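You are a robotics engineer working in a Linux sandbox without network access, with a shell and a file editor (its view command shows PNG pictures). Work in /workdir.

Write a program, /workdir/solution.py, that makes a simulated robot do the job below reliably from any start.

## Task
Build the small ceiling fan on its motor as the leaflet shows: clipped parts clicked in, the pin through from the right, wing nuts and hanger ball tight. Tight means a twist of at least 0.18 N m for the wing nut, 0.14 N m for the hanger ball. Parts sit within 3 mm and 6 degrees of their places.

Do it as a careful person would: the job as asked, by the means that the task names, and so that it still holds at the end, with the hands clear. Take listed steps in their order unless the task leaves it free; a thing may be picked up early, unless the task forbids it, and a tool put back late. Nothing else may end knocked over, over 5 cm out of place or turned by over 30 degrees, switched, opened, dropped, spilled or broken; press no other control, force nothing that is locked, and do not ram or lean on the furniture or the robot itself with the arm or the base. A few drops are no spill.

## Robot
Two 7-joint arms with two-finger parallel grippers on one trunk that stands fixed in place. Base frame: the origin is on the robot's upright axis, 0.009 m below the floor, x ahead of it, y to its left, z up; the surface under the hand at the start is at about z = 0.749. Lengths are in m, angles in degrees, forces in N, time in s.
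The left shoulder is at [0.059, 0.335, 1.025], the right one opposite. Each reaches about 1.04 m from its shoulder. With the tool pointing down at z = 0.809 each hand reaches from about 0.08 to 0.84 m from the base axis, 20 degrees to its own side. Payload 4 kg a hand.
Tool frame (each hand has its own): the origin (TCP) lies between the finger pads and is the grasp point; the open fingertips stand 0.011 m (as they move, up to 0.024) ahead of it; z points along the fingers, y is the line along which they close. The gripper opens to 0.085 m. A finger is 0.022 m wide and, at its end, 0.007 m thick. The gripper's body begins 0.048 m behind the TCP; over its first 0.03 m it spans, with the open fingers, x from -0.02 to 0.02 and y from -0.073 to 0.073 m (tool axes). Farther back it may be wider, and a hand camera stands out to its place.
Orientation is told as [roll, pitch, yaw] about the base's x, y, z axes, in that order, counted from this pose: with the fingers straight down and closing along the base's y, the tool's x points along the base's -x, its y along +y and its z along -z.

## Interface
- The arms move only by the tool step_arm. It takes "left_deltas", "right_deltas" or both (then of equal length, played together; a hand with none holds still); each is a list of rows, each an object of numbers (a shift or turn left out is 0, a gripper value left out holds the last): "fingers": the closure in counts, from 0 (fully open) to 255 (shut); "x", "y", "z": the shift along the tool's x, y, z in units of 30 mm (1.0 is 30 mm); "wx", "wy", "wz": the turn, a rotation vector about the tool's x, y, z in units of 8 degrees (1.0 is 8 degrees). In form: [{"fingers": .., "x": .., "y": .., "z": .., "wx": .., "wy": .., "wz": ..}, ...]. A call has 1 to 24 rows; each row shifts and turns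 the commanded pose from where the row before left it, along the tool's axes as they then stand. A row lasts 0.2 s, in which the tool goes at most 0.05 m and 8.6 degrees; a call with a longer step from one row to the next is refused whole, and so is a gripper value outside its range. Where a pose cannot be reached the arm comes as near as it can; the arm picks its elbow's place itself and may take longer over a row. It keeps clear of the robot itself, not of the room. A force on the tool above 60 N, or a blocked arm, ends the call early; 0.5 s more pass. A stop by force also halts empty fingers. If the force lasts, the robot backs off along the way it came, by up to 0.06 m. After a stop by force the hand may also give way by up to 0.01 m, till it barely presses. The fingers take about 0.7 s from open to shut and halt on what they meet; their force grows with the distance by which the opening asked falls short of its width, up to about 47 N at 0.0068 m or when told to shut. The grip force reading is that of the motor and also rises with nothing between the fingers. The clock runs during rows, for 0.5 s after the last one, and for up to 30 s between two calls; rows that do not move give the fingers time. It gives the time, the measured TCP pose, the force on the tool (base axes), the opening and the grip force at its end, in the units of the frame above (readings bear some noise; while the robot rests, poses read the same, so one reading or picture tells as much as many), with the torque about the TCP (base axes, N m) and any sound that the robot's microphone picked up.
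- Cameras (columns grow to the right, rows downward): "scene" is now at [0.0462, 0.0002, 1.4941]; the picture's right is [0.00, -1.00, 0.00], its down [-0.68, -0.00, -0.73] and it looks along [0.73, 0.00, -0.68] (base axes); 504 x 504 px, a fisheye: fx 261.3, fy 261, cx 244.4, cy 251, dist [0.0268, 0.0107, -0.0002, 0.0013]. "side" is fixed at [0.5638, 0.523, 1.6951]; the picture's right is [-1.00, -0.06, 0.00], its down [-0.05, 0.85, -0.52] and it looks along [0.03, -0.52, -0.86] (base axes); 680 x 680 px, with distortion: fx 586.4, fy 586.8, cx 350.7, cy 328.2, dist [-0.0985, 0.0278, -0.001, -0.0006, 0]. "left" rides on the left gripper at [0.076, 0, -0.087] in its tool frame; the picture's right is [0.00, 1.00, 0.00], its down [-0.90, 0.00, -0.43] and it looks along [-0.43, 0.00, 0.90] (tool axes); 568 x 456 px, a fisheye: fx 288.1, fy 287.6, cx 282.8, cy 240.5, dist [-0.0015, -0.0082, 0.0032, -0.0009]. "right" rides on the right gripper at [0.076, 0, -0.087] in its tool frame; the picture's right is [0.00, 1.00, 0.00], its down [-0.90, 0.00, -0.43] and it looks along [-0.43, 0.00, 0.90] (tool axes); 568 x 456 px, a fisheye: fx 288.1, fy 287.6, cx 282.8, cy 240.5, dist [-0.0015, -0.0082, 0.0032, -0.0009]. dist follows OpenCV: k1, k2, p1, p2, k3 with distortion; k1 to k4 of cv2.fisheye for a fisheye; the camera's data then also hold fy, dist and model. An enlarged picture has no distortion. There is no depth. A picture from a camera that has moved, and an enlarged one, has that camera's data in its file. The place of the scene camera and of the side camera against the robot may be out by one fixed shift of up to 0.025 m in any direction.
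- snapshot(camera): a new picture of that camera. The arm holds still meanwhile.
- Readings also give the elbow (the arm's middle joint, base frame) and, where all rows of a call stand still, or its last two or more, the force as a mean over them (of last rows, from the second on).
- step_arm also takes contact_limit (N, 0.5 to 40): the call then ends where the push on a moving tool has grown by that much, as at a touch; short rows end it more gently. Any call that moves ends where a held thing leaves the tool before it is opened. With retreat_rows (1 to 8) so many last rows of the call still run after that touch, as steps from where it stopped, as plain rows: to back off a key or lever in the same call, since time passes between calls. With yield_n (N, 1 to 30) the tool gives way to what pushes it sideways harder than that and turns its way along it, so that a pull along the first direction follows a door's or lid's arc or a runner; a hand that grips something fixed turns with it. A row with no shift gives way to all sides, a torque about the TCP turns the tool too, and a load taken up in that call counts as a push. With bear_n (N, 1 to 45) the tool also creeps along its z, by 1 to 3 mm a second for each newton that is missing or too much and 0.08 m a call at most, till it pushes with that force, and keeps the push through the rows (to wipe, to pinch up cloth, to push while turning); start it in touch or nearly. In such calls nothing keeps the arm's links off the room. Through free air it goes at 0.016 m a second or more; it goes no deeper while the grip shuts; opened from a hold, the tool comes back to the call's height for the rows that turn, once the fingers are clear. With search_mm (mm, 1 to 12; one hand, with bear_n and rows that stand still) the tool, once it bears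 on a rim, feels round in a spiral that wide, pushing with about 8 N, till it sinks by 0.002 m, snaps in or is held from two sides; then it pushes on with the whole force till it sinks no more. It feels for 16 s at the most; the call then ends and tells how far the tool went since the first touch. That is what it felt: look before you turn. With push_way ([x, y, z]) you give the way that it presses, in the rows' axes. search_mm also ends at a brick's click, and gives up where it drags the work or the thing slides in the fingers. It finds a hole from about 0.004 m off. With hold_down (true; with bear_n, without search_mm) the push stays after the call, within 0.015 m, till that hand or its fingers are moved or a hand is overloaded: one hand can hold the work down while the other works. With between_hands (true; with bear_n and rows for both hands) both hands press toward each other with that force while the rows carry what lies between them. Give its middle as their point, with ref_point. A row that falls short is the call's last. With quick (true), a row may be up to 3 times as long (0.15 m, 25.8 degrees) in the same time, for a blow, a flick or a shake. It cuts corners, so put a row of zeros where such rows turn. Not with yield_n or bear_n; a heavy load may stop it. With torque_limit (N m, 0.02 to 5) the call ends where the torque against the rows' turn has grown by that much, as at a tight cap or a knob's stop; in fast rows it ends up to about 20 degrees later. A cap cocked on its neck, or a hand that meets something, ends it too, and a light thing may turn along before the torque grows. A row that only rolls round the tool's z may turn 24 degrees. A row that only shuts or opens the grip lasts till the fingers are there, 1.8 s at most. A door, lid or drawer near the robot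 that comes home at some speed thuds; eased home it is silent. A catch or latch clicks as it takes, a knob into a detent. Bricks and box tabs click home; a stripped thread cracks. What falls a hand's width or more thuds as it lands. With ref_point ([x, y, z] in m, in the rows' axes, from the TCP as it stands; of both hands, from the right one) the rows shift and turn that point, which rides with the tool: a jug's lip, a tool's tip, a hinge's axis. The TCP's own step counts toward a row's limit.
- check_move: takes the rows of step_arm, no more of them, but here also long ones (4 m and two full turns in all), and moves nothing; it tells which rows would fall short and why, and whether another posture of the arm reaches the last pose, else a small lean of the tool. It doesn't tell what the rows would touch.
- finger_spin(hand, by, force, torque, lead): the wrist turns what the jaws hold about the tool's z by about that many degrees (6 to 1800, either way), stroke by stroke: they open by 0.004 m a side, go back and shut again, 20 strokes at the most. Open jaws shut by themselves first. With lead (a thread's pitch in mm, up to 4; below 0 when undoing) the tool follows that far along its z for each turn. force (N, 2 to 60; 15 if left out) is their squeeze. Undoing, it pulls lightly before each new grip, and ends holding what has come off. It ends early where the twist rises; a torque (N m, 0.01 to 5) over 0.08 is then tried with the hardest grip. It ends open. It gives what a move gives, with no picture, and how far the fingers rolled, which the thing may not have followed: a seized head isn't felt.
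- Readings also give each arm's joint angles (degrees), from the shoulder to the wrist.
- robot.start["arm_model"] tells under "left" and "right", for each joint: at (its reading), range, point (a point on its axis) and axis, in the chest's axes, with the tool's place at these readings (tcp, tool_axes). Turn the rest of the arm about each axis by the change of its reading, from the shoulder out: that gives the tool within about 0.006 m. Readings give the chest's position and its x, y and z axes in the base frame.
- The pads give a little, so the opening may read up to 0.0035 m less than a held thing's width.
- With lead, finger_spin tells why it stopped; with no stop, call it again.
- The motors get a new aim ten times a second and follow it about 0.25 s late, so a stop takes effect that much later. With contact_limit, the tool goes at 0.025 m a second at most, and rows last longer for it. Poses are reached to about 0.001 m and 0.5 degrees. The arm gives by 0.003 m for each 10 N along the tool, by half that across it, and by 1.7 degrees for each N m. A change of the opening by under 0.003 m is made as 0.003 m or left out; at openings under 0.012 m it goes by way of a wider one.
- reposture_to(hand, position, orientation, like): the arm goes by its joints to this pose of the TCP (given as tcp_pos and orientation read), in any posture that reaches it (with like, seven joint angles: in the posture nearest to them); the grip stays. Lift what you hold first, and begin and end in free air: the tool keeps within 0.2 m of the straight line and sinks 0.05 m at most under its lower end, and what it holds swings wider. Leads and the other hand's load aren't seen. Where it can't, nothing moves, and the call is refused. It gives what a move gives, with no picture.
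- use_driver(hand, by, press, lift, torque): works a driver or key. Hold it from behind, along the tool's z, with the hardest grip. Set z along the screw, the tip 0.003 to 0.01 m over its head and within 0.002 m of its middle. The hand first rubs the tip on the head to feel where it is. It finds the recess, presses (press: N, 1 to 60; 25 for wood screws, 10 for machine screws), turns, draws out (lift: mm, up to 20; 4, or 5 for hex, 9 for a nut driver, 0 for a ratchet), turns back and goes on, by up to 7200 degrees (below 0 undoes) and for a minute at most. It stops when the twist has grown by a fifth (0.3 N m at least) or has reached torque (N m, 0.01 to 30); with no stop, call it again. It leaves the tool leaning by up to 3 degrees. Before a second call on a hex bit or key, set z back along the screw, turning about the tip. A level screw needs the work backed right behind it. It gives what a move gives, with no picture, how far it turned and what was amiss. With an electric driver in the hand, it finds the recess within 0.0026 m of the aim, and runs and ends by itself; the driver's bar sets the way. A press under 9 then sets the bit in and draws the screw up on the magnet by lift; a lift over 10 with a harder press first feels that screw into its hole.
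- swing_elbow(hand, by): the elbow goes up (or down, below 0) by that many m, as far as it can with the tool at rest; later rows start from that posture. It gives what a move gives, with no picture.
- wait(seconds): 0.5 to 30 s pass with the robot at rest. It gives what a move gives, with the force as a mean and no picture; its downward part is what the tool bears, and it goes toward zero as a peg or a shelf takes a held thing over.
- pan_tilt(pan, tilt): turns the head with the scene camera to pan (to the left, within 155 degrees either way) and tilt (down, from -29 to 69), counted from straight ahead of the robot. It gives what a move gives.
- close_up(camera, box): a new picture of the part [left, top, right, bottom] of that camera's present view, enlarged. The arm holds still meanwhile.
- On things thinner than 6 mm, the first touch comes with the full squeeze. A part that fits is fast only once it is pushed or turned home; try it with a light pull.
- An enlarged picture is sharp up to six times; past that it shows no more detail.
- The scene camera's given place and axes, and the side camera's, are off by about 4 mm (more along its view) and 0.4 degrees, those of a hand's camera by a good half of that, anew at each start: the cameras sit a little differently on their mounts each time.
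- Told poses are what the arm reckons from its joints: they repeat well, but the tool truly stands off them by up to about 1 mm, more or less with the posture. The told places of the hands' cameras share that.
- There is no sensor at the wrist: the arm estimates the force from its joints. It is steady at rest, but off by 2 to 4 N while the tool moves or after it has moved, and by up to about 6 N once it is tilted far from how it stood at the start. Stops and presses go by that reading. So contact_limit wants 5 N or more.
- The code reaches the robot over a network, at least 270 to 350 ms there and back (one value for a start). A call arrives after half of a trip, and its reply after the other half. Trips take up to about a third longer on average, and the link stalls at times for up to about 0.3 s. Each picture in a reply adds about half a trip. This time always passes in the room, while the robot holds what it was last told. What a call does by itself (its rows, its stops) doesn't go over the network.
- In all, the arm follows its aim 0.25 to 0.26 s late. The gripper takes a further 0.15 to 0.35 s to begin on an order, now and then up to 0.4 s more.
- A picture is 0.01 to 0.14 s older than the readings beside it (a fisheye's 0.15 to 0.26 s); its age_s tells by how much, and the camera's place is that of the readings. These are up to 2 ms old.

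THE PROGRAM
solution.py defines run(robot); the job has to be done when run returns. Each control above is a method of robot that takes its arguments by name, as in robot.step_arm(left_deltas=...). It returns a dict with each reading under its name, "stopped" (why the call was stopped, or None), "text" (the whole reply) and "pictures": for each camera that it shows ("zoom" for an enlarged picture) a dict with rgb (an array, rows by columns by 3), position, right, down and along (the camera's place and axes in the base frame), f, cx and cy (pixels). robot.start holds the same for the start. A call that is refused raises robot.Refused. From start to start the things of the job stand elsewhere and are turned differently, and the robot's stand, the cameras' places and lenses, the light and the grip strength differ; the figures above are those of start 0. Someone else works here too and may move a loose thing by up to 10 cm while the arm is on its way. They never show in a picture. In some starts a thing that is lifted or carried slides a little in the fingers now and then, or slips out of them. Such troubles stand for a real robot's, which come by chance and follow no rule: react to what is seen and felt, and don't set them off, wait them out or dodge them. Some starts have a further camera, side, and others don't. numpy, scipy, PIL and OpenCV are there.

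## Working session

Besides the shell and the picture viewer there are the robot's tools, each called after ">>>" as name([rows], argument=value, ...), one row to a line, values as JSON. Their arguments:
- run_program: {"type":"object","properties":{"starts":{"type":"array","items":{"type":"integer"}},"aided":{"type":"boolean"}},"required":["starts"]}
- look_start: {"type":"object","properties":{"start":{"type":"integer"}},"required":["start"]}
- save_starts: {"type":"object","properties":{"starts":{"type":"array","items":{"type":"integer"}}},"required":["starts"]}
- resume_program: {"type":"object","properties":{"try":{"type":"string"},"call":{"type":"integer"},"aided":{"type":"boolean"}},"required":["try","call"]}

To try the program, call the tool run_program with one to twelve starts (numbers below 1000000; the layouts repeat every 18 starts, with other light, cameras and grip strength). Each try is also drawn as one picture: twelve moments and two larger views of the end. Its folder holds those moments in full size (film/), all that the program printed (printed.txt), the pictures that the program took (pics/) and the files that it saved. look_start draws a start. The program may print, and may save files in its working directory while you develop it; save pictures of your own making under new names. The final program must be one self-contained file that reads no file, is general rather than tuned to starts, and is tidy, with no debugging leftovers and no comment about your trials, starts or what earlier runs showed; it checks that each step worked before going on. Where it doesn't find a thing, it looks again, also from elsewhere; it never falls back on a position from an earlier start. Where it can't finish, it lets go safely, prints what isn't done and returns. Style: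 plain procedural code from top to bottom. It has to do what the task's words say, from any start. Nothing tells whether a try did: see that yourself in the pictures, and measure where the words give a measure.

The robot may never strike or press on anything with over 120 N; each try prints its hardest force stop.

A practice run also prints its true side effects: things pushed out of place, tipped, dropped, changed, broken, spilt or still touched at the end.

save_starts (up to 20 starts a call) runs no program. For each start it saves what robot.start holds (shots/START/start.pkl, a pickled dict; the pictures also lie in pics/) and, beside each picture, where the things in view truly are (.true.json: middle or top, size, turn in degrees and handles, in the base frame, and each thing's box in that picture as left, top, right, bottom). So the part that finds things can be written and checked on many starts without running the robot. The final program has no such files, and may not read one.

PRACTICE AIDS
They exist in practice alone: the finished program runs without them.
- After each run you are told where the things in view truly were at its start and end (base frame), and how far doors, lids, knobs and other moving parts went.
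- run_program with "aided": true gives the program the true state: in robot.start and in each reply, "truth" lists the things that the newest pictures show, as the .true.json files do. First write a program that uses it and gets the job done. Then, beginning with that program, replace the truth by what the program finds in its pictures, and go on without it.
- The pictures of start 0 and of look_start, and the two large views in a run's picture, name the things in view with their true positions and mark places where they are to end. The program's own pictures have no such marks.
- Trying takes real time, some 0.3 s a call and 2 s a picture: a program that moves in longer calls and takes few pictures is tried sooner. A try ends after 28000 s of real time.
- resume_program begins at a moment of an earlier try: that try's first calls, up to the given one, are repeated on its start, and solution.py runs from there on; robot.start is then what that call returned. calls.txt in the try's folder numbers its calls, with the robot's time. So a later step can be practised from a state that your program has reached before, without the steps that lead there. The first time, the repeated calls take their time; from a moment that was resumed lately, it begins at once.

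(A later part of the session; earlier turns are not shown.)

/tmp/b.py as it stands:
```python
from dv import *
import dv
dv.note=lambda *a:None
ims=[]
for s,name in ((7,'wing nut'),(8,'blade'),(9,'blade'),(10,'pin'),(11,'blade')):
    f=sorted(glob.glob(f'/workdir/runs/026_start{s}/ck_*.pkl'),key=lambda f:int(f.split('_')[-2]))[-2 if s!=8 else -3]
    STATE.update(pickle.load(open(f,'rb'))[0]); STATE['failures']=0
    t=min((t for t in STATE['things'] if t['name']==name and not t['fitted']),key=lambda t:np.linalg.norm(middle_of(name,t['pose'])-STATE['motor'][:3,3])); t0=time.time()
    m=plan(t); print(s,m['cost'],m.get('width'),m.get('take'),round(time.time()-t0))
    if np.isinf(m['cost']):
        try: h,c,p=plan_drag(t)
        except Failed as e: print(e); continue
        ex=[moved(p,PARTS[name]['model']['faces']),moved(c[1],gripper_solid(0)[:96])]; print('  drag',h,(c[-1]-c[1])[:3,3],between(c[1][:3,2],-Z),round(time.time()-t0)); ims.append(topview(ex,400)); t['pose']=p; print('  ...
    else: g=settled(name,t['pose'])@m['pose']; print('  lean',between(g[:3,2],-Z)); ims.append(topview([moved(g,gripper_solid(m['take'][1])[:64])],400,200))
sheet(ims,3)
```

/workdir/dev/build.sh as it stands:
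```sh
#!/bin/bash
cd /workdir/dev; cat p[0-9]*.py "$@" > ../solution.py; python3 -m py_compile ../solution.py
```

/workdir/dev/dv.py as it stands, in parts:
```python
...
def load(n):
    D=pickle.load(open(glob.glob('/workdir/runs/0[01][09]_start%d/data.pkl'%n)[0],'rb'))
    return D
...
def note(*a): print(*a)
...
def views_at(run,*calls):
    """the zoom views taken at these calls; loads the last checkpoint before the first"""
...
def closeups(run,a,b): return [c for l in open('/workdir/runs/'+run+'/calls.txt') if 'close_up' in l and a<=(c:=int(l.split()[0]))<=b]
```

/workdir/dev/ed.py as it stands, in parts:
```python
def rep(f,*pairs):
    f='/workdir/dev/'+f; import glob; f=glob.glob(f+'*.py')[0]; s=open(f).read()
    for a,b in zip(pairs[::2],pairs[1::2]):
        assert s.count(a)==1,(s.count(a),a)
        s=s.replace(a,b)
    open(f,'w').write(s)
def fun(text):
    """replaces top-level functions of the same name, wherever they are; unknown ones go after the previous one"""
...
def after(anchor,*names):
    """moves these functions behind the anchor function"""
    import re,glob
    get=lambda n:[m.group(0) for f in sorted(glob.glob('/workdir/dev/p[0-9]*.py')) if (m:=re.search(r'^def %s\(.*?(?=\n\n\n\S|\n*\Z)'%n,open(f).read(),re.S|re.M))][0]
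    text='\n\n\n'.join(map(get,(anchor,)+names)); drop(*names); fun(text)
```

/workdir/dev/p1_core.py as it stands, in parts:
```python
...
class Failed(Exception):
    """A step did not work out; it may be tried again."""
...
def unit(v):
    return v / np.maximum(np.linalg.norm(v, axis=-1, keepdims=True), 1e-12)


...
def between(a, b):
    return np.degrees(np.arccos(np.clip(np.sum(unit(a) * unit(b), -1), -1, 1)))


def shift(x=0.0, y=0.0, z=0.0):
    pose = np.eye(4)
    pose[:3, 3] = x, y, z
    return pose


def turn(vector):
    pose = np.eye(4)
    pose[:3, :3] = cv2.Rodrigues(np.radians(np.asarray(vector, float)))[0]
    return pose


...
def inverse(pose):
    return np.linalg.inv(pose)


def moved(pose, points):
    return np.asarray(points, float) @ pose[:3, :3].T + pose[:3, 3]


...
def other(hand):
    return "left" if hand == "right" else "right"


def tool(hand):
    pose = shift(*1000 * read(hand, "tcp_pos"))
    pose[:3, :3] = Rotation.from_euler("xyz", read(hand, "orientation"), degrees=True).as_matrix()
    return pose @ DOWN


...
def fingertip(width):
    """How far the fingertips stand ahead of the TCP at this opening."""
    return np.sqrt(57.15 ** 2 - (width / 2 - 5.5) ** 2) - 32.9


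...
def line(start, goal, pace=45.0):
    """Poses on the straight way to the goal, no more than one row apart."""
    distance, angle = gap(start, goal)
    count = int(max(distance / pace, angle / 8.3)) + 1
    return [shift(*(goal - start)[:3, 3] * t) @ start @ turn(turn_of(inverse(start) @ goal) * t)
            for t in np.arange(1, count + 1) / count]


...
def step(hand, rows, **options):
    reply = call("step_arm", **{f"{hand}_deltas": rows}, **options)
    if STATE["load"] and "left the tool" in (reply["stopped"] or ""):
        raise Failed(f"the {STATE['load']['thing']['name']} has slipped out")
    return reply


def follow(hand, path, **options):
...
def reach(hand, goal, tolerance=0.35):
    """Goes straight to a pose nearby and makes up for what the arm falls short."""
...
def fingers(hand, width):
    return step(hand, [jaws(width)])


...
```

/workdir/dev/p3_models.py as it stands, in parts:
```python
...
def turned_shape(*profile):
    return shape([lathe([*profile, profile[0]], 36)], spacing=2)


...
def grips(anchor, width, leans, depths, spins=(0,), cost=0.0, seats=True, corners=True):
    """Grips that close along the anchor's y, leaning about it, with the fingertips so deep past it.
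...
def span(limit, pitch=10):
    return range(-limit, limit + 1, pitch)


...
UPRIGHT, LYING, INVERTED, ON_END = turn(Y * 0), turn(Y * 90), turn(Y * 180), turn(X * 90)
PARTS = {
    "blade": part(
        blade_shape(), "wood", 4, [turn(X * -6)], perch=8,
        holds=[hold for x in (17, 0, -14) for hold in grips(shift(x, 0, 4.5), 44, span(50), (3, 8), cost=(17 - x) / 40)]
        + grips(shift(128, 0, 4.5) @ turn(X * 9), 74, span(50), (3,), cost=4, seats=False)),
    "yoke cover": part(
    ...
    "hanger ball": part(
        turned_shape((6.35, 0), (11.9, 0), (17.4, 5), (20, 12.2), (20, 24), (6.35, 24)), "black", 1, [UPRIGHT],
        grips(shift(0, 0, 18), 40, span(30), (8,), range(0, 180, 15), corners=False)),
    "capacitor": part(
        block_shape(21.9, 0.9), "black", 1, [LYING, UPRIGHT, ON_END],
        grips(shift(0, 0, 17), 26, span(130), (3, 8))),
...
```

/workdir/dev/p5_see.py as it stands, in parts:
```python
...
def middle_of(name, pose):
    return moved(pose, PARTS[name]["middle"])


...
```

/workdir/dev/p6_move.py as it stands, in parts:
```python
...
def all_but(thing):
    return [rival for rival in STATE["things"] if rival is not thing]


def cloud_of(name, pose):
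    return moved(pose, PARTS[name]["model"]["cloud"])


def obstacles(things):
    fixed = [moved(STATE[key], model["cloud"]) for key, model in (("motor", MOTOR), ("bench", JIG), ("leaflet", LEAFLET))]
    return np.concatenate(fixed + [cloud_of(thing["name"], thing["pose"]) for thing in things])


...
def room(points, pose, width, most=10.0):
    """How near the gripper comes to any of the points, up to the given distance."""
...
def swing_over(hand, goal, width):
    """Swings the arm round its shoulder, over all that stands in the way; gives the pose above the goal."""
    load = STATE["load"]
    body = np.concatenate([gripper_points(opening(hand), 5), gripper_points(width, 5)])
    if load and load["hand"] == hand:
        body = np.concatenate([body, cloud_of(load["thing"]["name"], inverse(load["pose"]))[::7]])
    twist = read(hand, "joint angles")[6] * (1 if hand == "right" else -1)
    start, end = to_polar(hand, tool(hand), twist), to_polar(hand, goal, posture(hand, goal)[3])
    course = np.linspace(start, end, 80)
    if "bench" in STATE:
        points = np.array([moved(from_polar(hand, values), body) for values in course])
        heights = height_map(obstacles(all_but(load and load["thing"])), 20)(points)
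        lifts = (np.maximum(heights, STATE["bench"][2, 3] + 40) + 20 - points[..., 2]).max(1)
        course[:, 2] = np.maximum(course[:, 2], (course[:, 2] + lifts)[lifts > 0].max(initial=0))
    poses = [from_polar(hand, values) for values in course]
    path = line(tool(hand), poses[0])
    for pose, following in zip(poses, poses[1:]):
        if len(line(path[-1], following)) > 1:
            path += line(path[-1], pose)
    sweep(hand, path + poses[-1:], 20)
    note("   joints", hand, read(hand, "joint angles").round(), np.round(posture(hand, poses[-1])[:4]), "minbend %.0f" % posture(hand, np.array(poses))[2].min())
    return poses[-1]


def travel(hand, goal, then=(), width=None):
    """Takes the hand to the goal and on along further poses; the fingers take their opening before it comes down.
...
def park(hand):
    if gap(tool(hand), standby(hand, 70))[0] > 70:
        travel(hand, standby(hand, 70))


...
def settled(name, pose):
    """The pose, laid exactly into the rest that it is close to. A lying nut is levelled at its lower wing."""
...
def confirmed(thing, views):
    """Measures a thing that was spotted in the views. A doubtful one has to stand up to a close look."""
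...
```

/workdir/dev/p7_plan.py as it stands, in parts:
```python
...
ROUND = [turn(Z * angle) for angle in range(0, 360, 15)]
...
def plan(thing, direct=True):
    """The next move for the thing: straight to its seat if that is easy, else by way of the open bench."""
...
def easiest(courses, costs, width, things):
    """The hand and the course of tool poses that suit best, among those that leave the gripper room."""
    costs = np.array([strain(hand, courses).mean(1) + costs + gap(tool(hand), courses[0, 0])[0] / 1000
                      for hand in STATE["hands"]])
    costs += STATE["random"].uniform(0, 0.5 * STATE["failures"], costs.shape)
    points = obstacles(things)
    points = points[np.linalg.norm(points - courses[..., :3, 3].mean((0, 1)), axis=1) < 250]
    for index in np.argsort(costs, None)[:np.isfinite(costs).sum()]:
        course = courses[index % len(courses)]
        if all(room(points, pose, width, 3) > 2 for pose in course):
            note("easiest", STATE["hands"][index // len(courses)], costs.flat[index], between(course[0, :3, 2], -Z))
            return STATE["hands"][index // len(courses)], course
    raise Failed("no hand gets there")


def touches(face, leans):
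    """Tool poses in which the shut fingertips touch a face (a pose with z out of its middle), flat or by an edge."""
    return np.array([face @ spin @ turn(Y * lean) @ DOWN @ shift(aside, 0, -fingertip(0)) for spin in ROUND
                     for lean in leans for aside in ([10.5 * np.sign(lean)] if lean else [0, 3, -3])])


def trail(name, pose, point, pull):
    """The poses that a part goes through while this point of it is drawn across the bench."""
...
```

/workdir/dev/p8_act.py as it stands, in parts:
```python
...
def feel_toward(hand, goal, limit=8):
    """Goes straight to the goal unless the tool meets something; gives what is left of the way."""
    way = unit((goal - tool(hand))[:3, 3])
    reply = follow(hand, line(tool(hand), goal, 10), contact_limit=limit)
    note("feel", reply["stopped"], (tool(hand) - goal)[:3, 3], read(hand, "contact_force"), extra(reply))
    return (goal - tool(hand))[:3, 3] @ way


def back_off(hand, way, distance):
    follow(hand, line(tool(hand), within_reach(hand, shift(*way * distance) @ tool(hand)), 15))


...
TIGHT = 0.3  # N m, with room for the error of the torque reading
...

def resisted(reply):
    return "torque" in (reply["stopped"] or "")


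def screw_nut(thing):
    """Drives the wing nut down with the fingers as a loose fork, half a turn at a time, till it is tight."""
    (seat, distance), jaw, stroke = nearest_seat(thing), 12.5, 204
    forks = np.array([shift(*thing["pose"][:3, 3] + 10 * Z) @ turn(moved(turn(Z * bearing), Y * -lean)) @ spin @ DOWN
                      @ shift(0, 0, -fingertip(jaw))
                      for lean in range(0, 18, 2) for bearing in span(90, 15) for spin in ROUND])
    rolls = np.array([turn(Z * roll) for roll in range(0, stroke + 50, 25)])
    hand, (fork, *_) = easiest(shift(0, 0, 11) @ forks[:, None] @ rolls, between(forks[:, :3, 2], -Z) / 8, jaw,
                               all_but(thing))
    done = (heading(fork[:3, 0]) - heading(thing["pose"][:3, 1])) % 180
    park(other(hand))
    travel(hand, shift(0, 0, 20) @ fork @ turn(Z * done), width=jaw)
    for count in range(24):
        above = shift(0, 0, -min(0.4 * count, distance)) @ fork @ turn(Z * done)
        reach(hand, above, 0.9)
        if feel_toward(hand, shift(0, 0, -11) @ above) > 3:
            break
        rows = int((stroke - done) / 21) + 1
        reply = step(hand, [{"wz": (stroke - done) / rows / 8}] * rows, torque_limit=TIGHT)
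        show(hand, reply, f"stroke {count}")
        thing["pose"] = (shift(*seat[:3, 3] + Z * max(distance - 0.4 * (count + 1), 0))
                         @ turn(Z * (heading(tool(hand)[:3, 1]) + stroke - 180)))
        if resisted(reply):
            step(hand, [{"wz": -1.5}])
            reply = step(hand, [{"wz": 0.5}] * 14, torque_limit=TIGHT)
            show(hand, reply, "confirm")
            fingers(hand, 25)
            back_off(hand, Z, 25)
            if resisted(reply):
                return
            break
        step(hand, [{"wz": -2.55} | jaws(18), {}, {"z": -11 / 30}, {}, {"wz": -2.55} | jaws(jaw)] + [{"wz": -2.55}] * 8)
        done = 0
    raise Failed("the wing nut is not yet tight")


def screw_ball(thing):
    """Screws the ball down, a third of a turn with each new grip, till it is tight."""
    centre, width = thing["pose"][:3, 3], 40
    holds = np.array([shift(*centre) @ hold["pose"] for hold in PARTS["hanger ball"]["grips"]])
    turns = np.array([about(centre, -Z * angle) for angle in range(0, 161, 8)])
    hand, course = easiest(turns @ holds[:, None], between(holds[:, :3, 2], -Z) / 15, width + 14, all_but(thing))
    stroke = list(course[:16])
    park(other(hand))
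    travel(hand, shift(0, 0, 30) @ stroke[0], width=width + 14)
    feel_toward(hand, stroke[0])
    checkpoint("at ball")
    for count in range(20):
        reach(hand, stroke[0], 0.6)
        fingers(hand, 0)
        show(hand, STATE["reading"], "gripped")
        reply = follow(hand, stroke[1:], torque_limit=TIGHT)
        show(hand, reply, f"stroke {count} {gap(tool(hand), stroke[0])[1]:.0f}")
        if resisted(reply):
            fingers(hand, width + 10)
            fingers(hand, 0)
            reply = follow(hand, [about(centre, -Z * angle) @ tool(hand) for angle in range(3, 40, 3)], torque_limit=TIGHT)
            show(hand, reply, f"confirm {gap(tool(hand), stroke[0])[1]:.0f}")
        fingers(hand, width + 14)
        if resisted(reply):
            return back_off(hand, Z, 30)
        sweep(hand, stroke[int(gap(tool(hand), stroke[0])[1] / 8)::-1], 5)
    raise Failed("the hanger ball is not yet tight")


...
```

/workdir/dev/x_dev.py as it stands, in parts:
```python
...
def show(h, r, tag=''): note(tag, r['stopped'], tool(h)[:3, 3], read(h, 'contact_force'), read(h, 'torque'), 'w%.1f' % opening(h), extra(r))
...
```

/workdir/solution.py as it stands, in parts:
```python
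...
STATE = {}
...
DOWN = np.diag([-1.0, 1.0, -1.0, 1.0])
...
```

```bash
cd /workdir; ./P <<'E'
from ed import *
rep('p6','''    if load and load["hand"] == hand:
        body = np.concatenate([body, cloud_of(load["thing"]["name"], inverse(load["pose"]))[::7]])
''','''    if load and load["hand"] == hand:
        held = cloud_of(load["thing"]["name"], inverse(load["pose"]))[::11]
        body = np.concatenate([body, *(moved(turn(Y * droop), held) for droop in (-18, 0, 18))])
''')
rep('p8','''        if resisted(reply):
            step(hand, [{"wz": -1.5}])
            reply = step(hand, [{"wz": 0.5}] * 14, torque_limit=TIGHT)
            show(hand, reply, "confirm")
            fingers(hand, 25)
            back_off(hand, Z, 25)
            if resisted(reply):
                return
            break
''','''        if resisted(reply):
            tight = stays_put(hand) and stays_put(hand)
            fingers(hand, 25)
            back_off(hand, Z, 25)
            if tight:
                return
            break
''')
fun('''
def resisted(reply):
    return "torque" in (reply["stopped"] or "")


def stays_put(hand):
    """Eases the fork and turns it on again slowly; tells whether the nut resists."""
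    step(hand, [{"wz": -1.5}])
    reply = step(hand, [{"wz": 0.5}] * 14, torque_limit=TIGHT)
    show(hand, reply, "confirm")
    return resisted(reply)


def drag(thing):
    """Draws a thing that cannot be taken across the bench. Fingertips that land on it press on it lightly."""
    thing["sure"] = False
    hand, (above, start, *_, end), pose = plan_drag(thing)
    park(other(hand))
    travel(hand, above, width=0)
    reach(hand, shift(*unit((above - start)[:3, 3]) * 14) @ start, 1)
    left = feel_toward(hand, shift(0, 0, -3) @ start, 6)
    press = shift(0, 0, (tool(hand) - start)[2, 3] - 3 * (left > 1))
    reply = follow(hand, line(tool(hand), press @ start) + line(press @ start, press @ end, 5), contact_limit=25)
    show(hand, reply, f"DRAG {left:.1f} {(end - start)[:3, 3]}")
    thing.update(pose=pose, handled=True)
    back_off(hand, unit((above - start)[:3, 3]), 30)
    raise Failed(f"the {thing['name']} had to be drawn out first")


def pull_on(name, pose, hooked):
    """A random pull on the part, by its top or hooked behind it: where to touch, the pull and the part's poses."""
    random, cloud, floor = STATE["random"], cloud_of(name, pose), STATE["bench"][2, 3]
    facing = turn(Z * random.uniform(0, 360))
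    way = facing[:3, 0]
    pull = way * random.uniform(25, 70 + PARTS[name]["radius"])
    if hooked:
        middle = middle_of(name, pose)
        spot = middle + way * (np.min((cloud - middle) @ way) - random.uniform(3, 12))
        return shift(*spot[:2], floor + 4.5) @ facing, pull + 5 * way, trail(name, pose, middle, pull)
    for spot in random.choice(cloud, (99, 2)).mean(1):
        nearby = cloud[np.linalg.norm((cloud - spot)[:, :2], axis=1) < 5]
        if len(nearby) >= 20:
            break
    return shift(*spot[:2], nearby[:, 2].max(initial=floor)) @ facing, pull, trail(name, pose, spot, pull)


def plan_drag(thing):
    """A hand and a course on which its shut fingertips draw the thing to where it is easier to take."""
    name, start, floor, options = thing["name"], thing["pose"], STATE["bench"][2, 3], []
    pose, points, small = settled(name, start), obstacles(all_but(thing)), PARTS[name]["radius"] < 30
    cloud, around, tall = cloud_of(name, pose), KDTree(points), KDTree(points[points[:, 2] > floor + 25, :2])
    for hooked in STATE["random"].random(600) < 0.8 * small:
        face, pull, poses = pull_on(name, pose, hooked)
        outlines = [cloud_of(name, later)[::5] for later in poses]
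        if (moved(inverse(STATE["bench"]), middle_of(name, poses[-1]))[0] < -200
                or any(around.query(outline + 4 * Z, distance_upper_bound=2)[0].min() < 2 for outline in outlines[1:])):
            continue
        tips = [tip for tip in STATE["random"].choice(touches(face, span(60, 15)), 40)
                if not hooked or (1.5 < room(cloud, tip, 0) < 7 and abs(face[:3, 0] @ tip[:3, 1]) < 0.4)]
        stages = np.array([shift(0, 0, 30), *(shift(*pull * share) for share in np.linspace(0, 1, 6))])
        if not tips:
            continue
        try:
            hand, course = easiest(stages @ np.array(tips)[:, None], [between(tip[:3, 2], -Z) / 30 for tip in tips], 0,
                                   all_but(thing))
        except Failed:
            continue
        clearance = min(tall.query(outlines[-1][:, :2])[0].min(), 60)
        options.append(((hand, course, poses[-1]), np.linalg.norm(pull) / 30 - clearance / 6 - 8 * hooked))
    if not options:
        raise Failed(f"the {name} can be neither taken nor drawn out")
    rated = []
    for option, cost in sorted(options, key=second)[:8] + options[:8]:
        thing["pose"] = option[2]
        rated.append((option, cost + min(plan(thing)["cost"], 60)))
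    thing["pose"] = start
    note("drag options", len(options), sorted(round(cost) for _, cost in rated))
    return min(rated, key=second)[0]
''')
after('trail','pull_on')
E
sed -i "s/dv.note=lambda \*a:None/dv.note=lambda *a:print(*a) if a[0].startswith('drag') else None/" /tmp/b.py; time ./P /tmp/b.py
```

```text
7 inf None None 7
drag options 22 [1, 1, 3, 3, 4, 4, 5, 5, 5, 5, 6, 8, 8, 9, 11, 13]
  drag right [-30.39 -38.77   0.  ] 0.0 45
  then 6.192620787903727
8 inf None None 0
drag options 42 [2, 2, 61, 61, 61, 61, 61, 61, 61, 61, 61, 61, 61, 61, 62, 63]
  drag left [16.42 82.9   0.  ] 0.0 7
  then 2.335936809380684
9 inf None None 0
drag options 44 [8, 10, 55, 55, 55, 55, 56, 56, 56, 56, 57, 57, 57, 59, 60, 61]
  drag right [-21.92  38.97   0.  ] 14.999999999999996 10
  then 10.214962341439913
10 inf None None 17
the pin can be neither taken nor drawn out
11 inf None None 0
drag options 66 [6, 8, 8, 10, 11, 61, 61, 61, 61, 61, 61, 61, 62, 62, 62, 62]
  drag left [107.41  18.5    0.  ] 14.999999999999996 13
  then 4.668432040522731
real	1m45.044s
user	1m42.939s
sys	0m1.626s
```

View /workdir/my/a.png

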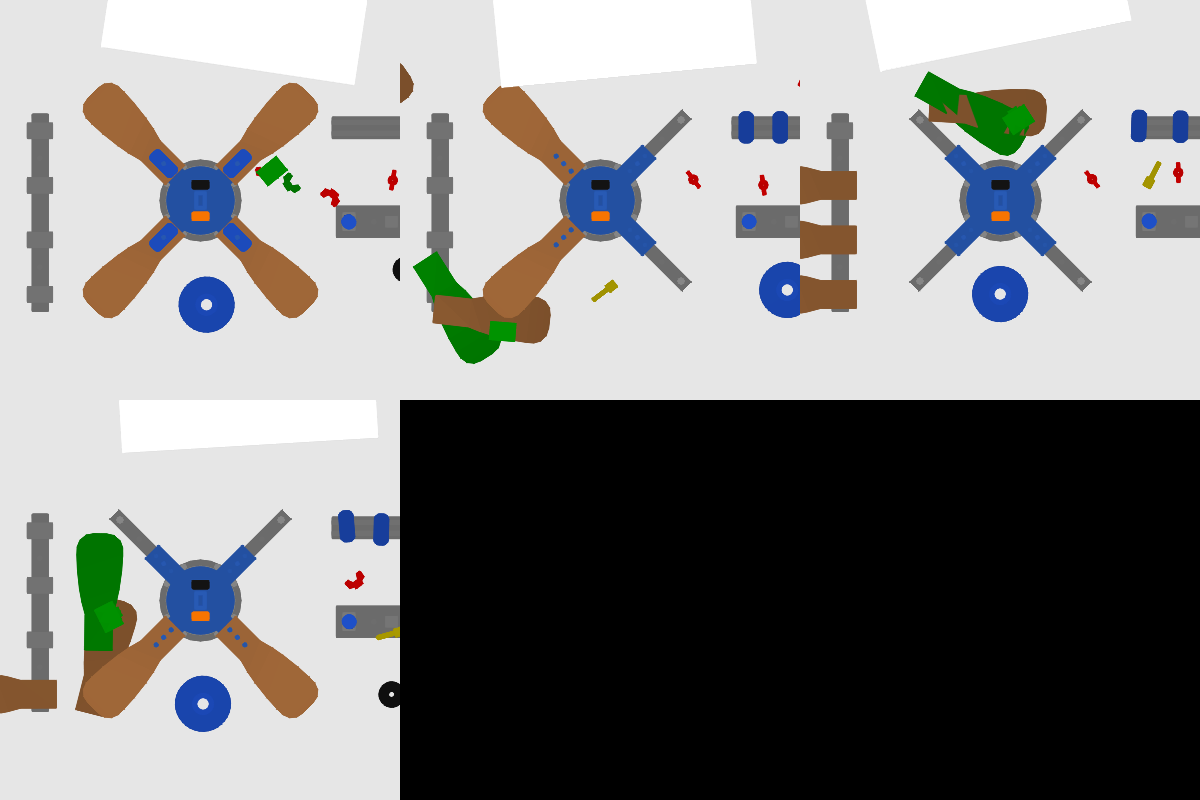

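```bash
cd /workdir; ./P <<'E'
from ed import *
fun('''
def touches(face, leans, rolls=(0,)):
    """Tool poses in which the shut fingertips touch a face (a pose with z out of its middle), flat or by an edge."""
    tips = [turn(Y * lean) @ DOWN @ shift(aside, 0, -fingertip(0)) @ turn(Z * roll) for lean in leans for roll in rolls
            for aside in ([(6.8 if roll else 10.5) * np.sign(lean)] if lean else [0, 3, -3])]
    return np.concatenate([face @ spin @ tips for spin in ROUND])
''')
rep('p7','''        tips = [tip for tip in STATE["random"].choice(touches(face, span(60, 15)), 40)
                if not hooked or (1.5 < room(cloud, tip, 0) < 7 and abs(face[:3, 0] @ tip[:3, 1]) < 0.4)]
        stages = np.array([shift(0, 0, 30), *(shift(*pull * share) for share in np.linspace(0, 1, 6))])
        if not tips:
            continue
        try:
            hand, course = easiest(stages @ np.array(tips)[:, None], [between(tip[:3, 2], -Z) / 30 for tip in tips], 0,
                                   all_but(thing))
''','''        courses = np.array([[shift(0, 0, 40) @ tip @ shift(0, 0, -50), tip @ shift(0, 0, -50), tip @ shift(0, 0, -14),
                             *(shift(*pull * share) @ tip for share in np.linspace(0, 1, 6))]
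                            for tip in STATE["random"].choice(touches(face, span(60), (0, 90)), 80)
                            if not hooked or (1.5 < room(cloud, tip, 0) < 7 and min(abs(face[:3, 0] @ tip[:3, :2])) < 0.3)])
        if not len(courses):
            continue
        try:
            hand, course = easiest(courses, between(courses[:, 0, :3, 2], -Z) / 30, 0, all_but(thing))
''','''clearance / 6 - 8 * hooked))
''','''clearance / 6 - 8 * hooked))
        if len(options) == 30:
            break
''','''sorted(options, key=second)[:8] + options[:8]:''','''sorted(options, key=second)[:8 if small else 30]:''','''random(600) < 0.8 * small''','''random(800) < 0.6 * small''',
'''        if all(room(points, pose, width, 3) > 2 for pose in course):
            note("easiest", STATE["hands"][index // len(courses)], costs.flat[index], between(course[0, :3, 2], -Z))
''','''        if all(room(points, pose, width, 3) > 2 for pose in course):
''')
rep('p8','''    hand, (above, start, *_, end), pose = plan_drag(thing)''','''    hand, (_, above, near, start, *_, end), pose = plan_drag(thing)''',
'''    reach(hand, shift(*unit((above - start)[:3, 3]) * 14) @ start, 1)
    left = feel_toward(hand, shift(0, 0, -3) @ start, 6)
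''','''    reach(hand, near, 1)
    feel_toward(hand, shift(0, 0, 2) @ start, 6)
    left = feel_toward(hand, shift(0, 0, -3) @ start, 6)
''','''    back_off(hand, unit((above - start)[:3, 3]), 30)
''','''    back_off(hand, unit(0.2 * Z - end[:3, 2]), 50)
''')
E
sed -i "s/((7,'wing nut'),(8,'blade'),(9,'blade'),(10,'pin'),(11,'blade'))/((7,'wing nut'),(9,'blade'),(10,'pin'))/; s/c\[1\]/c[3]/g" /tmp/b.py;  time ./P /tmp/b.py
```

```text
7 inf None None 7
drag options 30 [-3, -2, 4, 4, 5, 5, 6, 7]
  drag right [-50.65 -19.96   0.  ] 0.0 50
  then 4.624190106190392
9 inf None None 0
drag options 30 [10, 10, 11, 11, 13, 15, 15, 17, 56, 56, 57, 57, 57, 57, 57, 58, 58, 58, 58, 58, 59, 59, 59, 59, 59, 60, 60, 61, 61, 61]
  drag right [-31.12   5.71   0.  ] 19.999999999999993 17
  then 9.03835034309898
10 inf None None 17
drag options 30 [-2, -1, -1, 0, 0, 1, 1, 7]
  drag right [-44.57 -69.28   0.  ] 49.999999999999986 57
  then 3.395806360247416
real	2m5.355s
user	2m3.109s
sys	0m1.516s
```

```bash
cd /workdir; ./P <<'E'
from ed import *
rep('p3','''        turned_shape((6.35, 0), (11.9, 0), (17.4, 5), (20, 12.2), (20, 24), (6.35, 24)), "black", 1, [UPRIGHT],
        grips(shift(0, 0, 18), 40, span(30), (8,), range(0, 180, 15), corners=False)),''','''        turned_shape((6.35, 0), (11.9, 0), (17.4, 5), (20, 12.2), (20, 24), (6.35, 24)), "black", 1,
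        [UPRIGHT, INVERTED, LYING], BALL_GRIPS
        + grips(shift(0, 0, 17), 40, range(45, 316, 15), (7,), range(0, 180, 15), cost=2, seats=False, corners=False),
        layings=[tilt @ turn(Z * spin) for tilt in (UPRIGHT, turn(Y * 85)) for spin in (0, 45, 90, 135)]),''',
'''PARTS = {
''','''BALL_GRIPS = grips(shift(0, 0, 18), 40, span(30), (8,), range(0, 180, 15), corners=False)
PARTS = {
''')
rep('p8','PARTS["hanger ball"]["grips"]','BALL_GRIPS')
E
dev/build.sh x_dev.py; for s in 7 8 9 10 11; do ls runs/026_start$s/ck_* | sed 's/.*ck_//' | sort -n | tail -5 | tr '\n' ' '; echo; done; ./L 026 7 826 840 | cut -c1-100;  ./L 026 10 1365 1390 | cut -c1-100
```

```text
737_1277.9.pkl 749_1304.8.pkl 758_1322.8.pkl 824_1444.6.pkl 836_1471.5.pkl 
617_1029.5.pkl 639_1066.1.pkl 649_1081.5.pkl 673_1123.2.pkl 674_1125.7.pkl 
528_924.7.pkl 537_938.7.pkl 546_954.3.pkl 615_1100.3.pkl 624_1118.1.pkl 
1394_2391.1.pkl 1403_2412.4.pkl 1412_2434.7.pkl 1476_2533.7.pkl 1485_2554.7.pkl 
649_1196.7.pkl 661_1229.7.pkl 670_1251.4.pkl 740_1394.3.pkl 751_1424.4.pkl 
829 t1454 UNTANGLE
835 t1465 inspect wing nut False 0.69 0.40 [-0.44 0.43 -0.49] low -0.33 tilt 90.86
835 t1465 err insb wing nut [0.32 0.93 -0.19] tilt 91/90
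835 t1465 plan wing nut {hand:None cost:inf final:None seats:None width:None take:None put:None}
835 t1465 FAILED advance (wing nut) no grip suits the wing nut
838 t1478 real time 1175.40 cpu 119.04
1365 t2332 let go downrod 0.37 (0.25 0.22) 0.17
1365 t2332 err left downrod [1.41 -0.2 0.15] tilt 0/0
1375 t2347 inspect downrod True 0.48 0.48 [-0.54 -0.2 -0.76] low 52.31 tilt 0.58
1375 t2347 err insb downrod [0.87 -0.4 -0.62] tilt 1/0
1375 t2347 FITTED downrod [0.43 -0.05 -0.59] 0.58 failures 0
1384 t2360 inspect pin False 0.90 0.44 [0.97 -0.1 -3.39] low -0.70 tilt 8.41
1384 t2360 err insb pin [0.01 0.41 -0.57] tilt 8/107
1384 t2360 plan pin {hand:None cost:inf final:None seats:None width:None take:None put:None}
1384 t2360 FAILED advance (pin) no grip suits the pin
```

>>> resume_program(try="026_start7", call=737, aided=true)

```text
start 7: the program ran to its end; ended at 4420 s after 1622 calls; force stops 0; side effects: none; picture: runs/030_start7/film.png
truly, at the start (base frame, m): small blade middle [0.526, 0.257, 0.768], turned 88.0 degrees; blade clamp middle [0.777, -0.328, 0.766], turned -2.0 degrees; small blade middle [0.678, 0.093, 0.754], turned -3.0 degrees; blade clamp middle [0.775, -0.384, 0.766], turned -2.0 degrees; small blade middle [0.706, 0.25, 0.768], turned 88.0 degrees; blade clamp middle [0.769, -0.443, 0.766], turned -1.0 degrees; small blade middle [0.884, 0.221, 0.754], turned 157.0 degrees; blade clamp middle [0.77, -0.496, 0.766], turned -2.0 degrees; short downrod middle [0.622, -0.326, 0.818], turned -92.0 degrees; clevis pin middle [0.65, -0.464, 0.756], turned 86.0 degrees; yoke cover middle [0.501, -0.308, 0.777], turned 11.0 degrees; ceiling canopy middle [0.547, -0.6, 0.766], turned -153.0 degrees; wing nut middle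 [0.731, -0.274, 0.756], turned 100.0 degrees; wing nut middle [0.665, -0.299, 0.756], turned -133.0 degrees; wing nut middle [0.688, -0.402, 0.758], turned -12.0 degrees; wing nut middle [0.559, -0.493, 0.756], turned 25.0 degrees
truly, at the end (base frame, m): small blade middle [0.783, 0.019, 0.805], turned 40.0 degrees; blade clamp middle [0.725, -0.147, 0.81], turned -48.0 degrees; small blade middle [0.565, 0.033, 0.805], turned 130.0 degrees; blade clamp middle [0.604, -0.14, 0.81], turned 42.0 degrees; small blade middle [0.771, -0.198, 0.805], turned -48.0 degrees; blade clamp middle [0.609, -0.019, 0.81], turned -49.0 degrees; small blade middle [0.551, -0.186, 0.805], turned -139.0 degrees; blade clamp middle [0.731, -0.025, 0.81], turned 41.0 degrees; short downrod middle [0.697, -0.36, 0.76], turned -95.0 degrees; clevis pin middle [0.65, -0.464, 0.756], turned 86.0 degrees; yoke cover middle [0.494, -0.086, 0.777], turned 135.0 degrees; ceiling canopy middle [0.547, -0.6, 0.766], turned -153.0 degrees; wing nut middle [0.725, -0.147, 0.822], turned -111.0 degrees; wing nut middle [0.609, -0.019, 0.822], turned 118.0 degrees; wing nut middle [0.603, -0.141, 0.822], turned -135.0 degrees; wing nut middle [0.731, -0.025, 0.822], turned 104.0 degrees
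Setback: the wing nut had to be drawn out first.
Setback: the wing nut is not where it was.
Setback: the wing nut has shifted in the fingers.
Setback: the wing nut has shifted in the fingers.
Setback: the wing nut has shifted in the fingers.
Setback: the wing nut has shifted in the fingers.
Setback: the wing nut has shifted in the fingers.
Setback: the downrod does not go on.
Setback: the downrod is not where it was.
Setback: the downrod can be neither taken nor drawn out.
Setback: the downrod had to be drawn out first.
Setback: the downrod had to be drawn out first.
Setback: the downrod had to be drawn out first.
Setback: the downrod had to be drawn out first.
Setback: the downrod does not go on.
Setback: the downrod had to be drawn out first.
Setback: the downrod had to be drawn out first.
Not done: downrod, pin, yoke cover, canopy, hanger ball.
```

```bash
cd /workdir; V="joints\|CHECKPOINT\|   err \|stroke\|feel None\|STOPPED.*torque" ./L 030 7 | cut -c1-150 | head -150
```

```text
737 t1278 resumed 0.70 /workdir/runs/026_start7/ck_737_1277.9.pkl
742 t1287 UNTANGLE
748 t1296 tumble 0.35 0.37 (0.22 178.78)
748 t1296 inspect wing nut False 0.66 0.35 [-0.2 0.1 -0.46] low 0.06 tilt 90.79
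749 t1306 plan wing nut {hand:None cost:inf final:None seats:None width:None take:None put:None}
749 t1306 plan wing nut {hand:right cost:12.51 final:False seats:False width:32 take:([-0.21 -0.07 0.97] 46) put:([0. 0. 1.] 46)}
749 t1306 plan wing nut {hand:right cost:15.91 final:False seats:False width:25 take:([0. 0. 1.] 39) put:([0. 0. 1.] 39)}
749 t1306 plan wing nut {hand:right cost:10.46 final:False seats:True width:31 take:([0. 0. 1.] 45) put:([0. 0. 1.] 45)}
749 t1306 plan wing nut {hand:right cost:12.64 final:False seats:False width:32 take:([-0.21 -0.07 0.97] 39) put:([0. 0. 1.] 46)}
749 t1306 plan wing nut {hand:right cost:10.08 final:False seats:True width:31 take:([0. 0. 1.] 45) put:([0. 0. 1.] 45)}
749 t1306 plan wing nut {hand:right cost:26.60 final:False seats:False width:25 take:([-0.27 -0.57 0.78] 39) put:([0. 0. 1.] 39)}
749 t1306 plan wing nut {hand:right cost:13.77 final:False seats:True width:31 take:([0. 0. 1.] 45) put:([0. 0. 1.] 45)}
749 t1306 plan wing nut {hand:right cost:11.17 final:False seats:True width:31 take:([0. 0. 1.] 38) put:([0. 0. 1.] 45)}
749 t1306 drag options 30 (2 3 4 5 6 7 7 20)
756 t1348 feel TOUCH [-0.44 -0.37 6.95] [-1.7 -0.8 0.9]
757 t1352 DRAG 7.0 [-26.37 -54.04 0. ] None [674.1 -246.5 783.2] [-1.2 0.2 1. ] [0.08 -0.16 -0.08] w0.0
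758 t1353 FAILED advance (wing nut) the wing nut had to be drawn out first
767 t1366 tumble 0.00 -0.15 (125.67 117.19)
767 t1366 inspect wing nut False -0.50 0.00 [0.28 -0.07 0.04] low -4.76 tilt 90.00
767 t1366 err!!! insb wing nut [13.86 55.93 -4.49] tilt 90/90
767 t1366 FAILED advance (wing nut) the wing nut is not where it was
833 t1474 stock 0 False ((wing nut 0.85) (wing nut 0.79)) MISSING ()
841 t1510 inspect wing nut False 0.71 0.45 [0.51 0.02 -0.67] low -0.11 tilt 0.86
850 t1527 tumble 0.34 0.35 (0.07 179.87)
850 t1527 inspect wing nut False 0.53 0.34 [-0.63 0.54 0.22] low -0.40 tilt 117.78
851 t1535 plan wing nut {hand:right cost:31.98 final:False seats:False width:31 take:([-0.37 -0.23 0.9 ] 38) put:([0. 0. 1.] 45)}
856 t1553 pick wing nut right lean 26.00 support 0.36 shift [0.32 0.02 -0.02]
861 t1561 shut [-0.06 -0.26 0.31] [-0.1 -0.2 3.2] 30.70 31 42.1
864 t1564 load wing nut 0.35 0.47 [-0.23 -0.23 -0.2 ] [0.3 -1.09 -0.27] w 30.70 0
866 t1570 UNTANGLE
872 t1582 load wing nut 0.47 0.49 [-0. -0. -0.02] [0.15 0.38 -0.15] w 30.70 0
877 t1588 let go wing nut 0.35 (0.52 0.29) inf
887 t1605 inspect wing nut False 0.67 0.36 [-0.2 0.38 0.15] low 0.01 tilt 117.10
888 t1608 plan wing nut {hand:right cost:15.45 final:False seats:True width:31 take:([0. 0. 1.] 45) put:([0. 0. 1.] 45)}
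894 t1621 pick wing nut right lean 47.00 support 0.44 shift [0.2 -0.56 -0.11]
897 t1626 shut [0.08 -0.43 -0.03] [-1.2 -1.4 1.8] 31.20 31 43.1
900 t1628 load wing nut 0.35 0.46 [-0.26 0.01 -0.02] [0.31 0.41 0.07] w 31.20 0
905 t1638 load wing nut 0.46 0.38 [0.08 0.28 0.06] [-0.03 -0.37 -0.37] w 31.20 0
910 t1645 let go wing nut 0.21 (0.50 0.21) inf
910 t1645 err!!! left wing nut [2.44 1.52 2.77] tilt 20/0
920 t1661 inspect wing nut False 0.58 0.41 [-2.86 -1.4 -2.84] low -0.39 tilt 0.88
921 t1664 plan wing nut {hand:right cost:2.33 final:True seats:True width:31 take:([0. 0. 1.] 45) put:([0. 0. 1.] 45)}
926 t1672 pick wing nut right lean 10.00 support 0.42 shift [0.09 -0.01 0.01]
932 t1681 shut [-0.4 0.13 0.18] [-1.1 0.3 1.5] 31.20 31 42.7
935 t1684 load wing nut 0.35 0.50 [-0.54 0.2 -0.11] [0.51 0.9 -0.14] w 31.20 0
941 t1696 load wing nut 0.50 0.57 [-0.21 -0.04 0.07] [0.03 -0.51 0.04] w 31.20 0
941 t1696 motor 0.40 [0.05 0. -0.05]
949 t1706 let go wing nut 0.44 (0.37 0.48) 4.57
1004 t1859 confirm row 9 (right hand): TORQUE [723.8 -145.4 847.5] [-1. -1.3 1. ] [0.36 -0.19 0.4 ] w14.9
1005 t1861 STOPPED step_arm row 1 (right hand): the held thing left the tool
1006 t1863 confirm row 5 (right hand): TORQUE [723.7 -146. 847.1] [-1.6 -0.9 0. ] [0.32 -0.29 0.45] w13.9
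1017 t1882 inspect wing nut True 0.42 0.42 [-0.88 -0.47 0.89] low 64.76 tilt 0.32
1018 t1885 FITTED wing nut [0.73 0.67 0.89] 0.32 failures 4
1026 t1899 inspect wing nut False 0.81 0.44 [0.57 0.4 -1.68] low -0.31 tilt 89.88
1027 t1902 plan wing nut {hand:right cost:11.54 final:False seats:False width:32 take:([0. 0. 1.] 46) put:([0. 0. 1.] 46)}
1032 t1918 pick wing nut right lean 13.00 support 0.47 shift [-0.34 -0.25 0.05]
1035 t1923 shut [0.19 -0.17 -0.05] [0.6 -0.8 0.9] 31.60 32 43.1
1038 t1926 load wing nut 0.35 0.53 [0.36 -0.29 -0.16] [-0.08 0.45 -0.3 ] w 31.60 0
1043 t1937 load wing nut UNCLEAR 0.53 0.42 [-0.05 0.18 -0.15] [0.06 0.18 0.01] w 31.60 0
1048 t1944 let go wing nut 0.22 (2.08 0.60) inf
1058 t1961 inspect wing nut False 0.82 0.41 [0.42 -0.55 -0.54] low -0.48 tilt 91.15
1059 t1964 plan wing nut {hand:right cost:7.00 final:True seats:True width:31 take:([0. 0. 1.] 45) put:([0. 0. 1.] 45)}
1064 t1972 pick wing nut right lean 40.00 support 0.46 shift [-0.43 0.28 0.05]
1068 t1979 shut [-0.07 -0.36 0.16] [-0.2 -1.6 3.5] 30.70 31 43.0
1071 t1981 load wing nut UNCLEAR 0.35 0.18 [0.24 0.2 0.46] [0.4 -0.45 -1.66] w 30.70 0
1071 t1981 err!!! load wing nut [0.03 0.95 -4.23] tilt 90/90
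1076 t1992 load wing nut UNCLEAR 0.35 0.23 [0.08 -0.08 -0.03] [0.13 0.74 0.26] w 30.70 0
1076 t1992 err!!! load wing nut [0.36 4.76 -1.01] tilt 0/0
1076 t1992 motor 0.48 [-0.45 -0.31 0.15]
1080 t1997 load wing nut UNCLEAR 0.35 0.14 [-0.02 -0.09 -0.03] [0.11 0.57 -0.17] w 30.70 45
1080 t1997 WIDE False 0.23 [0. -3.82 -3.44] [0.14 -17.12 0.26]
1080 t1997 err!!! load wing nut [0.12 4.56 -0.31] tilt 0/0
1080 t1997 FAILED advance (wing nut) the wing nut has shifted in the fingers
1086 t2009 load wing nut UNCLEAR 0.35 0.13 [0. 0.03 0.08] [0.06 0.39 -0.01] w 30.70 0
1086 t2009 err!!! load wing nut [0.22 0.74 -3.95] tilt 90/90
1091 t2016 let go wing nut 0.18 (0.66 0.66) inf
1091 t2016 err!!! left wing nut [-0.78 0.32 -4.23] tilt 90/90
1101 t2034 inspect wing nut False 0.76 0.43 [0.59 0.09 3.82] low -0.53 tilt 90.95
1102 t2036 plan wing nut {hand:right cost:6.99 final:True seats:True width:31 take:([0. 0. 1.] 45) put:([0. 0. 1.] 45)}
1107 t2046 pick wing nut right lean 40.00 support 0.49 shift [-0.16 -0.52 -0. ]
1113 t2054 shut [-0.02 0.17 0.76] [-1.2 -0.4 4.2] 30.70 31 43.5
1116 t2056 load wing nut UNCLEAR 0.35 0.15 [0.2 0.2 0.36] [-0.22 0.48 -0.83] w 30.70 0
1116 t2056 err!!! load wing nut [0.06 0.24 -3.97] tilt 90/90
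1121 t2066 load wing nut UNCLEAR 0.35 0.24 [0. -0.05 -0.04] [-0. 0.23 0.1 ] w 30.70 0
1121 t2066 err!!! load wing nut [0.43 4.43 0.42] tilt 0/0
1121 t2066 motor 0.48 [-0.67 -0.24 0.13]
1125 t2072 load wing nut UNCLEAR 0.35 0.14 [-0.03 -0.21 -0.06] [-0.06 0.3 -0.03] w 30.70 45
1125 t2072 WIDE False 0.23 [-0.22 -3.89 -3.65] [0.02 -16.81 0.1 ]
1125 t2072 err!!! load wing nut [-0.38 4.59 0.24] tilt 0/0
1125 t2072 FAILED advance (wing nut) the wing nut has shifted in the fingers
1131 t2083 load wing nut UNCLEAR 0.35 0.14 [0.03 0.04 0.09] [-0.05 0.3 -0.08] w 30.70 0
1131 t2083 err!!! load wing nut [0.32 0.31 -4.27] tilt 90/91
1136 t2090 let go wing nut 0.17 (0.76 0.42) inf
1136 t2090 err!!! left wing nut [-0.23 1.02 -4.04] tilt 90/90
1146 t2108 inspect wing nut False 0.79 0.37 [0.81 -0.43 3.41] low -1.01 tilt 89.26
1147 t2111 plan wing nut {hand:right cost:7.42 final:True seats:True width:31 take:([0. 0. 1.] 45) put:([0. 0. 1.] 45)}
1152 t2118 pick wing nut right lean 40.00 support 0.37 shift [-0.32 0.22 0.05]
1155 t2123 shut [0.13 -0.17 0.26] [-1. -1.8 5.1] 30.70 31 42.4
1158 t2126 load wing nut UNCLEAR 0.35 0.16 [0.28 0.35 0.6 ] [0.12 0.97 -0.77] w 30.70 0
1158 t2126 err!!! load wing nut [0.7 -0.32 -4.45] tilt 90/90
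1163 t2136 load wing nut UNCLEAR 0.35 0.22 [0.07 -0.15 -0.06] [0.12 0.78 0.08] w 30.70 0
1163 t2136 err!!! load wing nut [0.06 4.52 0.11] tilt 0/0
1163 t2136 motor 0.46 [-0.51 -0.17 0.17]
1167 t2141 load wing nut UNCLEAR 0.35 0.14 [-0.03 -0.21 -0.07] [0.14 0.85 -0.09] w 30.70 45
1167 t2141 WIDE False 0.22 [-0.09 -4.24 -5.82] [0.08 -24.2 0.04]
1167 t2141 err!!! load wing nut [0.11 4.54 0.65] tilt 0/0
1167 t2141 FAILED advance (wing nut) the wing nut has shifted in the fingers
1173 t2153 load wing nut UNCLEAR 0.35 0.09 [-0.01 0.02 0.08] [0.06 0.49 -0.02] w 30.70 0
1173 t2153 err!!! load wing nut [-0.18 -0.65 -4.47] tilt 90/90
1178 t2160 let go wing nut 0.17 (0.76 0.24) inf
1178 t2160 err!!! left wing nut [-0.37 -0.14 -4.05] tilt 90/90
1188 t2177 inspect wing nut False 0.86 0.44 [0.16 0.22 3.53] low -0.85 tilt 89.51
1189 t2180 plan wing nut {hand:right cost:7.63 final:True seats:True width:31 take:([0. 0. 1.] 45) put:([0. 0. 1.] 45)}
1194 t2188 pick wing nut right lean 40.00 support 0.43 shift [-0.11 -0.17 0.02]
1199 t2194 shut [0.19 0.38 0.26] [-0.3 -1.7 1.5] 30.70 31 42.4
1202 t2197 load wing nut UNCLEAR 0.35 0.18 [0.11 0.16 0.35] [0.1 3.42 -0.17] w 30.70 0
1202 t2197 err!!! load wing nut [-0.23 0.34 -4.53] tilt 90/90
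1207 t2208 load wing nut UNCLEAR 0.35 0.24 [0.02 0.04 -0.01] [0.08 -0.3 -0.06] w 30.70 0
1207 t2208 err!!! load wing nut [0.13 4.59 0.55] tilt 0/0
1207 t2208 motor 0.46 [-0.76 -0.01 0.21]
1211 t2213 load wing nut UNCLEAR 0.35 0.12 [-0.06 -0.05 -0.02] [0.05 0.37 -0.16] w 30.70 45
1211 t2213 WIDE False 0.22 [-0.23 -3.47 -5.4 ] [-0.05 -17.19 -0.04]
1211 t2213 err!!! load wing nut [0.13 4.19 0.75] tilt 0/0
1211 t2213 FAILED advance (wing nut) the wing nut has shifted in the fingers
1217 t2226 load wing nut UNCLEAR 0.35 0.15 [0.05 0.06 0.15] [-0.03 0.87 -0.18] w 30.70 0
1217 t2226 err!!! load wing nut [0.51 0.45 -4.75] tilt 90/90
1222 t2232 let go wing nut 0.16 (0.81 0.55) inf
1222 t2232 err!!! left wing nut [-0.45 0.81 -3.98] tilt 90/90
1291 t2356 stock 0 False ((wing nut 0.73)) MISSING ()
1299 t2384 inspect wing nut False 0.61 0.46 [0.72 0.01 -0.41] low -0.04 tilt 0.38
1301 t2392 UNTANGLE
1311 t2410 tumble 0.35 0.35 (0.02 179.96)
1311 t2410 inspect wing nut False 0.66 0.35 [-1.06 0.56 -0.23] low -0.63 tilt 89.74
1312 t2419 plan wing nut {hand:right cost:9.59 final:True seats:True width:31 take:([0. 0. 1.] 45) put:([0. 0. 1.] 45)}
1317 t2426 pick wing nut right lean 40.00 support 0.47 shift [-0.23 0.04 0.02]
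1320 t2431 shut [0.62 -0.15 0.26] [-0.6 -1.5 4.2] 31.20 31 43.4
1323 t2434 load wing nut UNCLEAR 0.35 0.22 [0.06 0.17 0.67] [0.47 -1.46 -1.54] w 30.70 0
1323 t2434 err!!! load wing nut [0.4 0.45 -4.33] tilt 90/90
1329 t2446 load wing nut UNCLEAR 0.35 0.23 [-0.11 -0.14 -0.03] [-0.02 0.58 -0.14] w 30.70 0
1329 t2446 err!!! load wing nut [-0.15 4.49 -0.5 ] tilt 0/1
1329 t2446 motor 0.48 [-0.69 -0.19 0.09]
1333 t2451 load wing nut UNCLEAR 0.35 0.14 [-0.07 -0.12 -0.05] [0.16 0.74 -0.23] w 30.70 45
1333 t2451 WIDE False 0.21 [-0.09 -3.68 -5.34] [-0.09 -17.32 -0.04]
1333 t2451 err!!! load wing nut [0.41 4.69 0.1 ] tilt 0/1
1333 t2451 FAILED advance (wing nut) the wing nut has shifted in the fingers
1339 t2463 load wing nut UNCLEAR 0.35 0.11 [0.01 0.03 0.1 ] [0.04 0.46 -0.05] w 30.70 0
1339 t2463 err!!! load wing nut [0.49 0.13 -4.39] tilt 90/90
1344 t2470 let go wing nut 0.17 (0.62 0.39) inf
1344 t2470 err!!! left wing nut [-0.74 0.14 -4. ] tilt 90/90
1354 t2486 tumble 0.34 0.35 (0.02 179.98)
```

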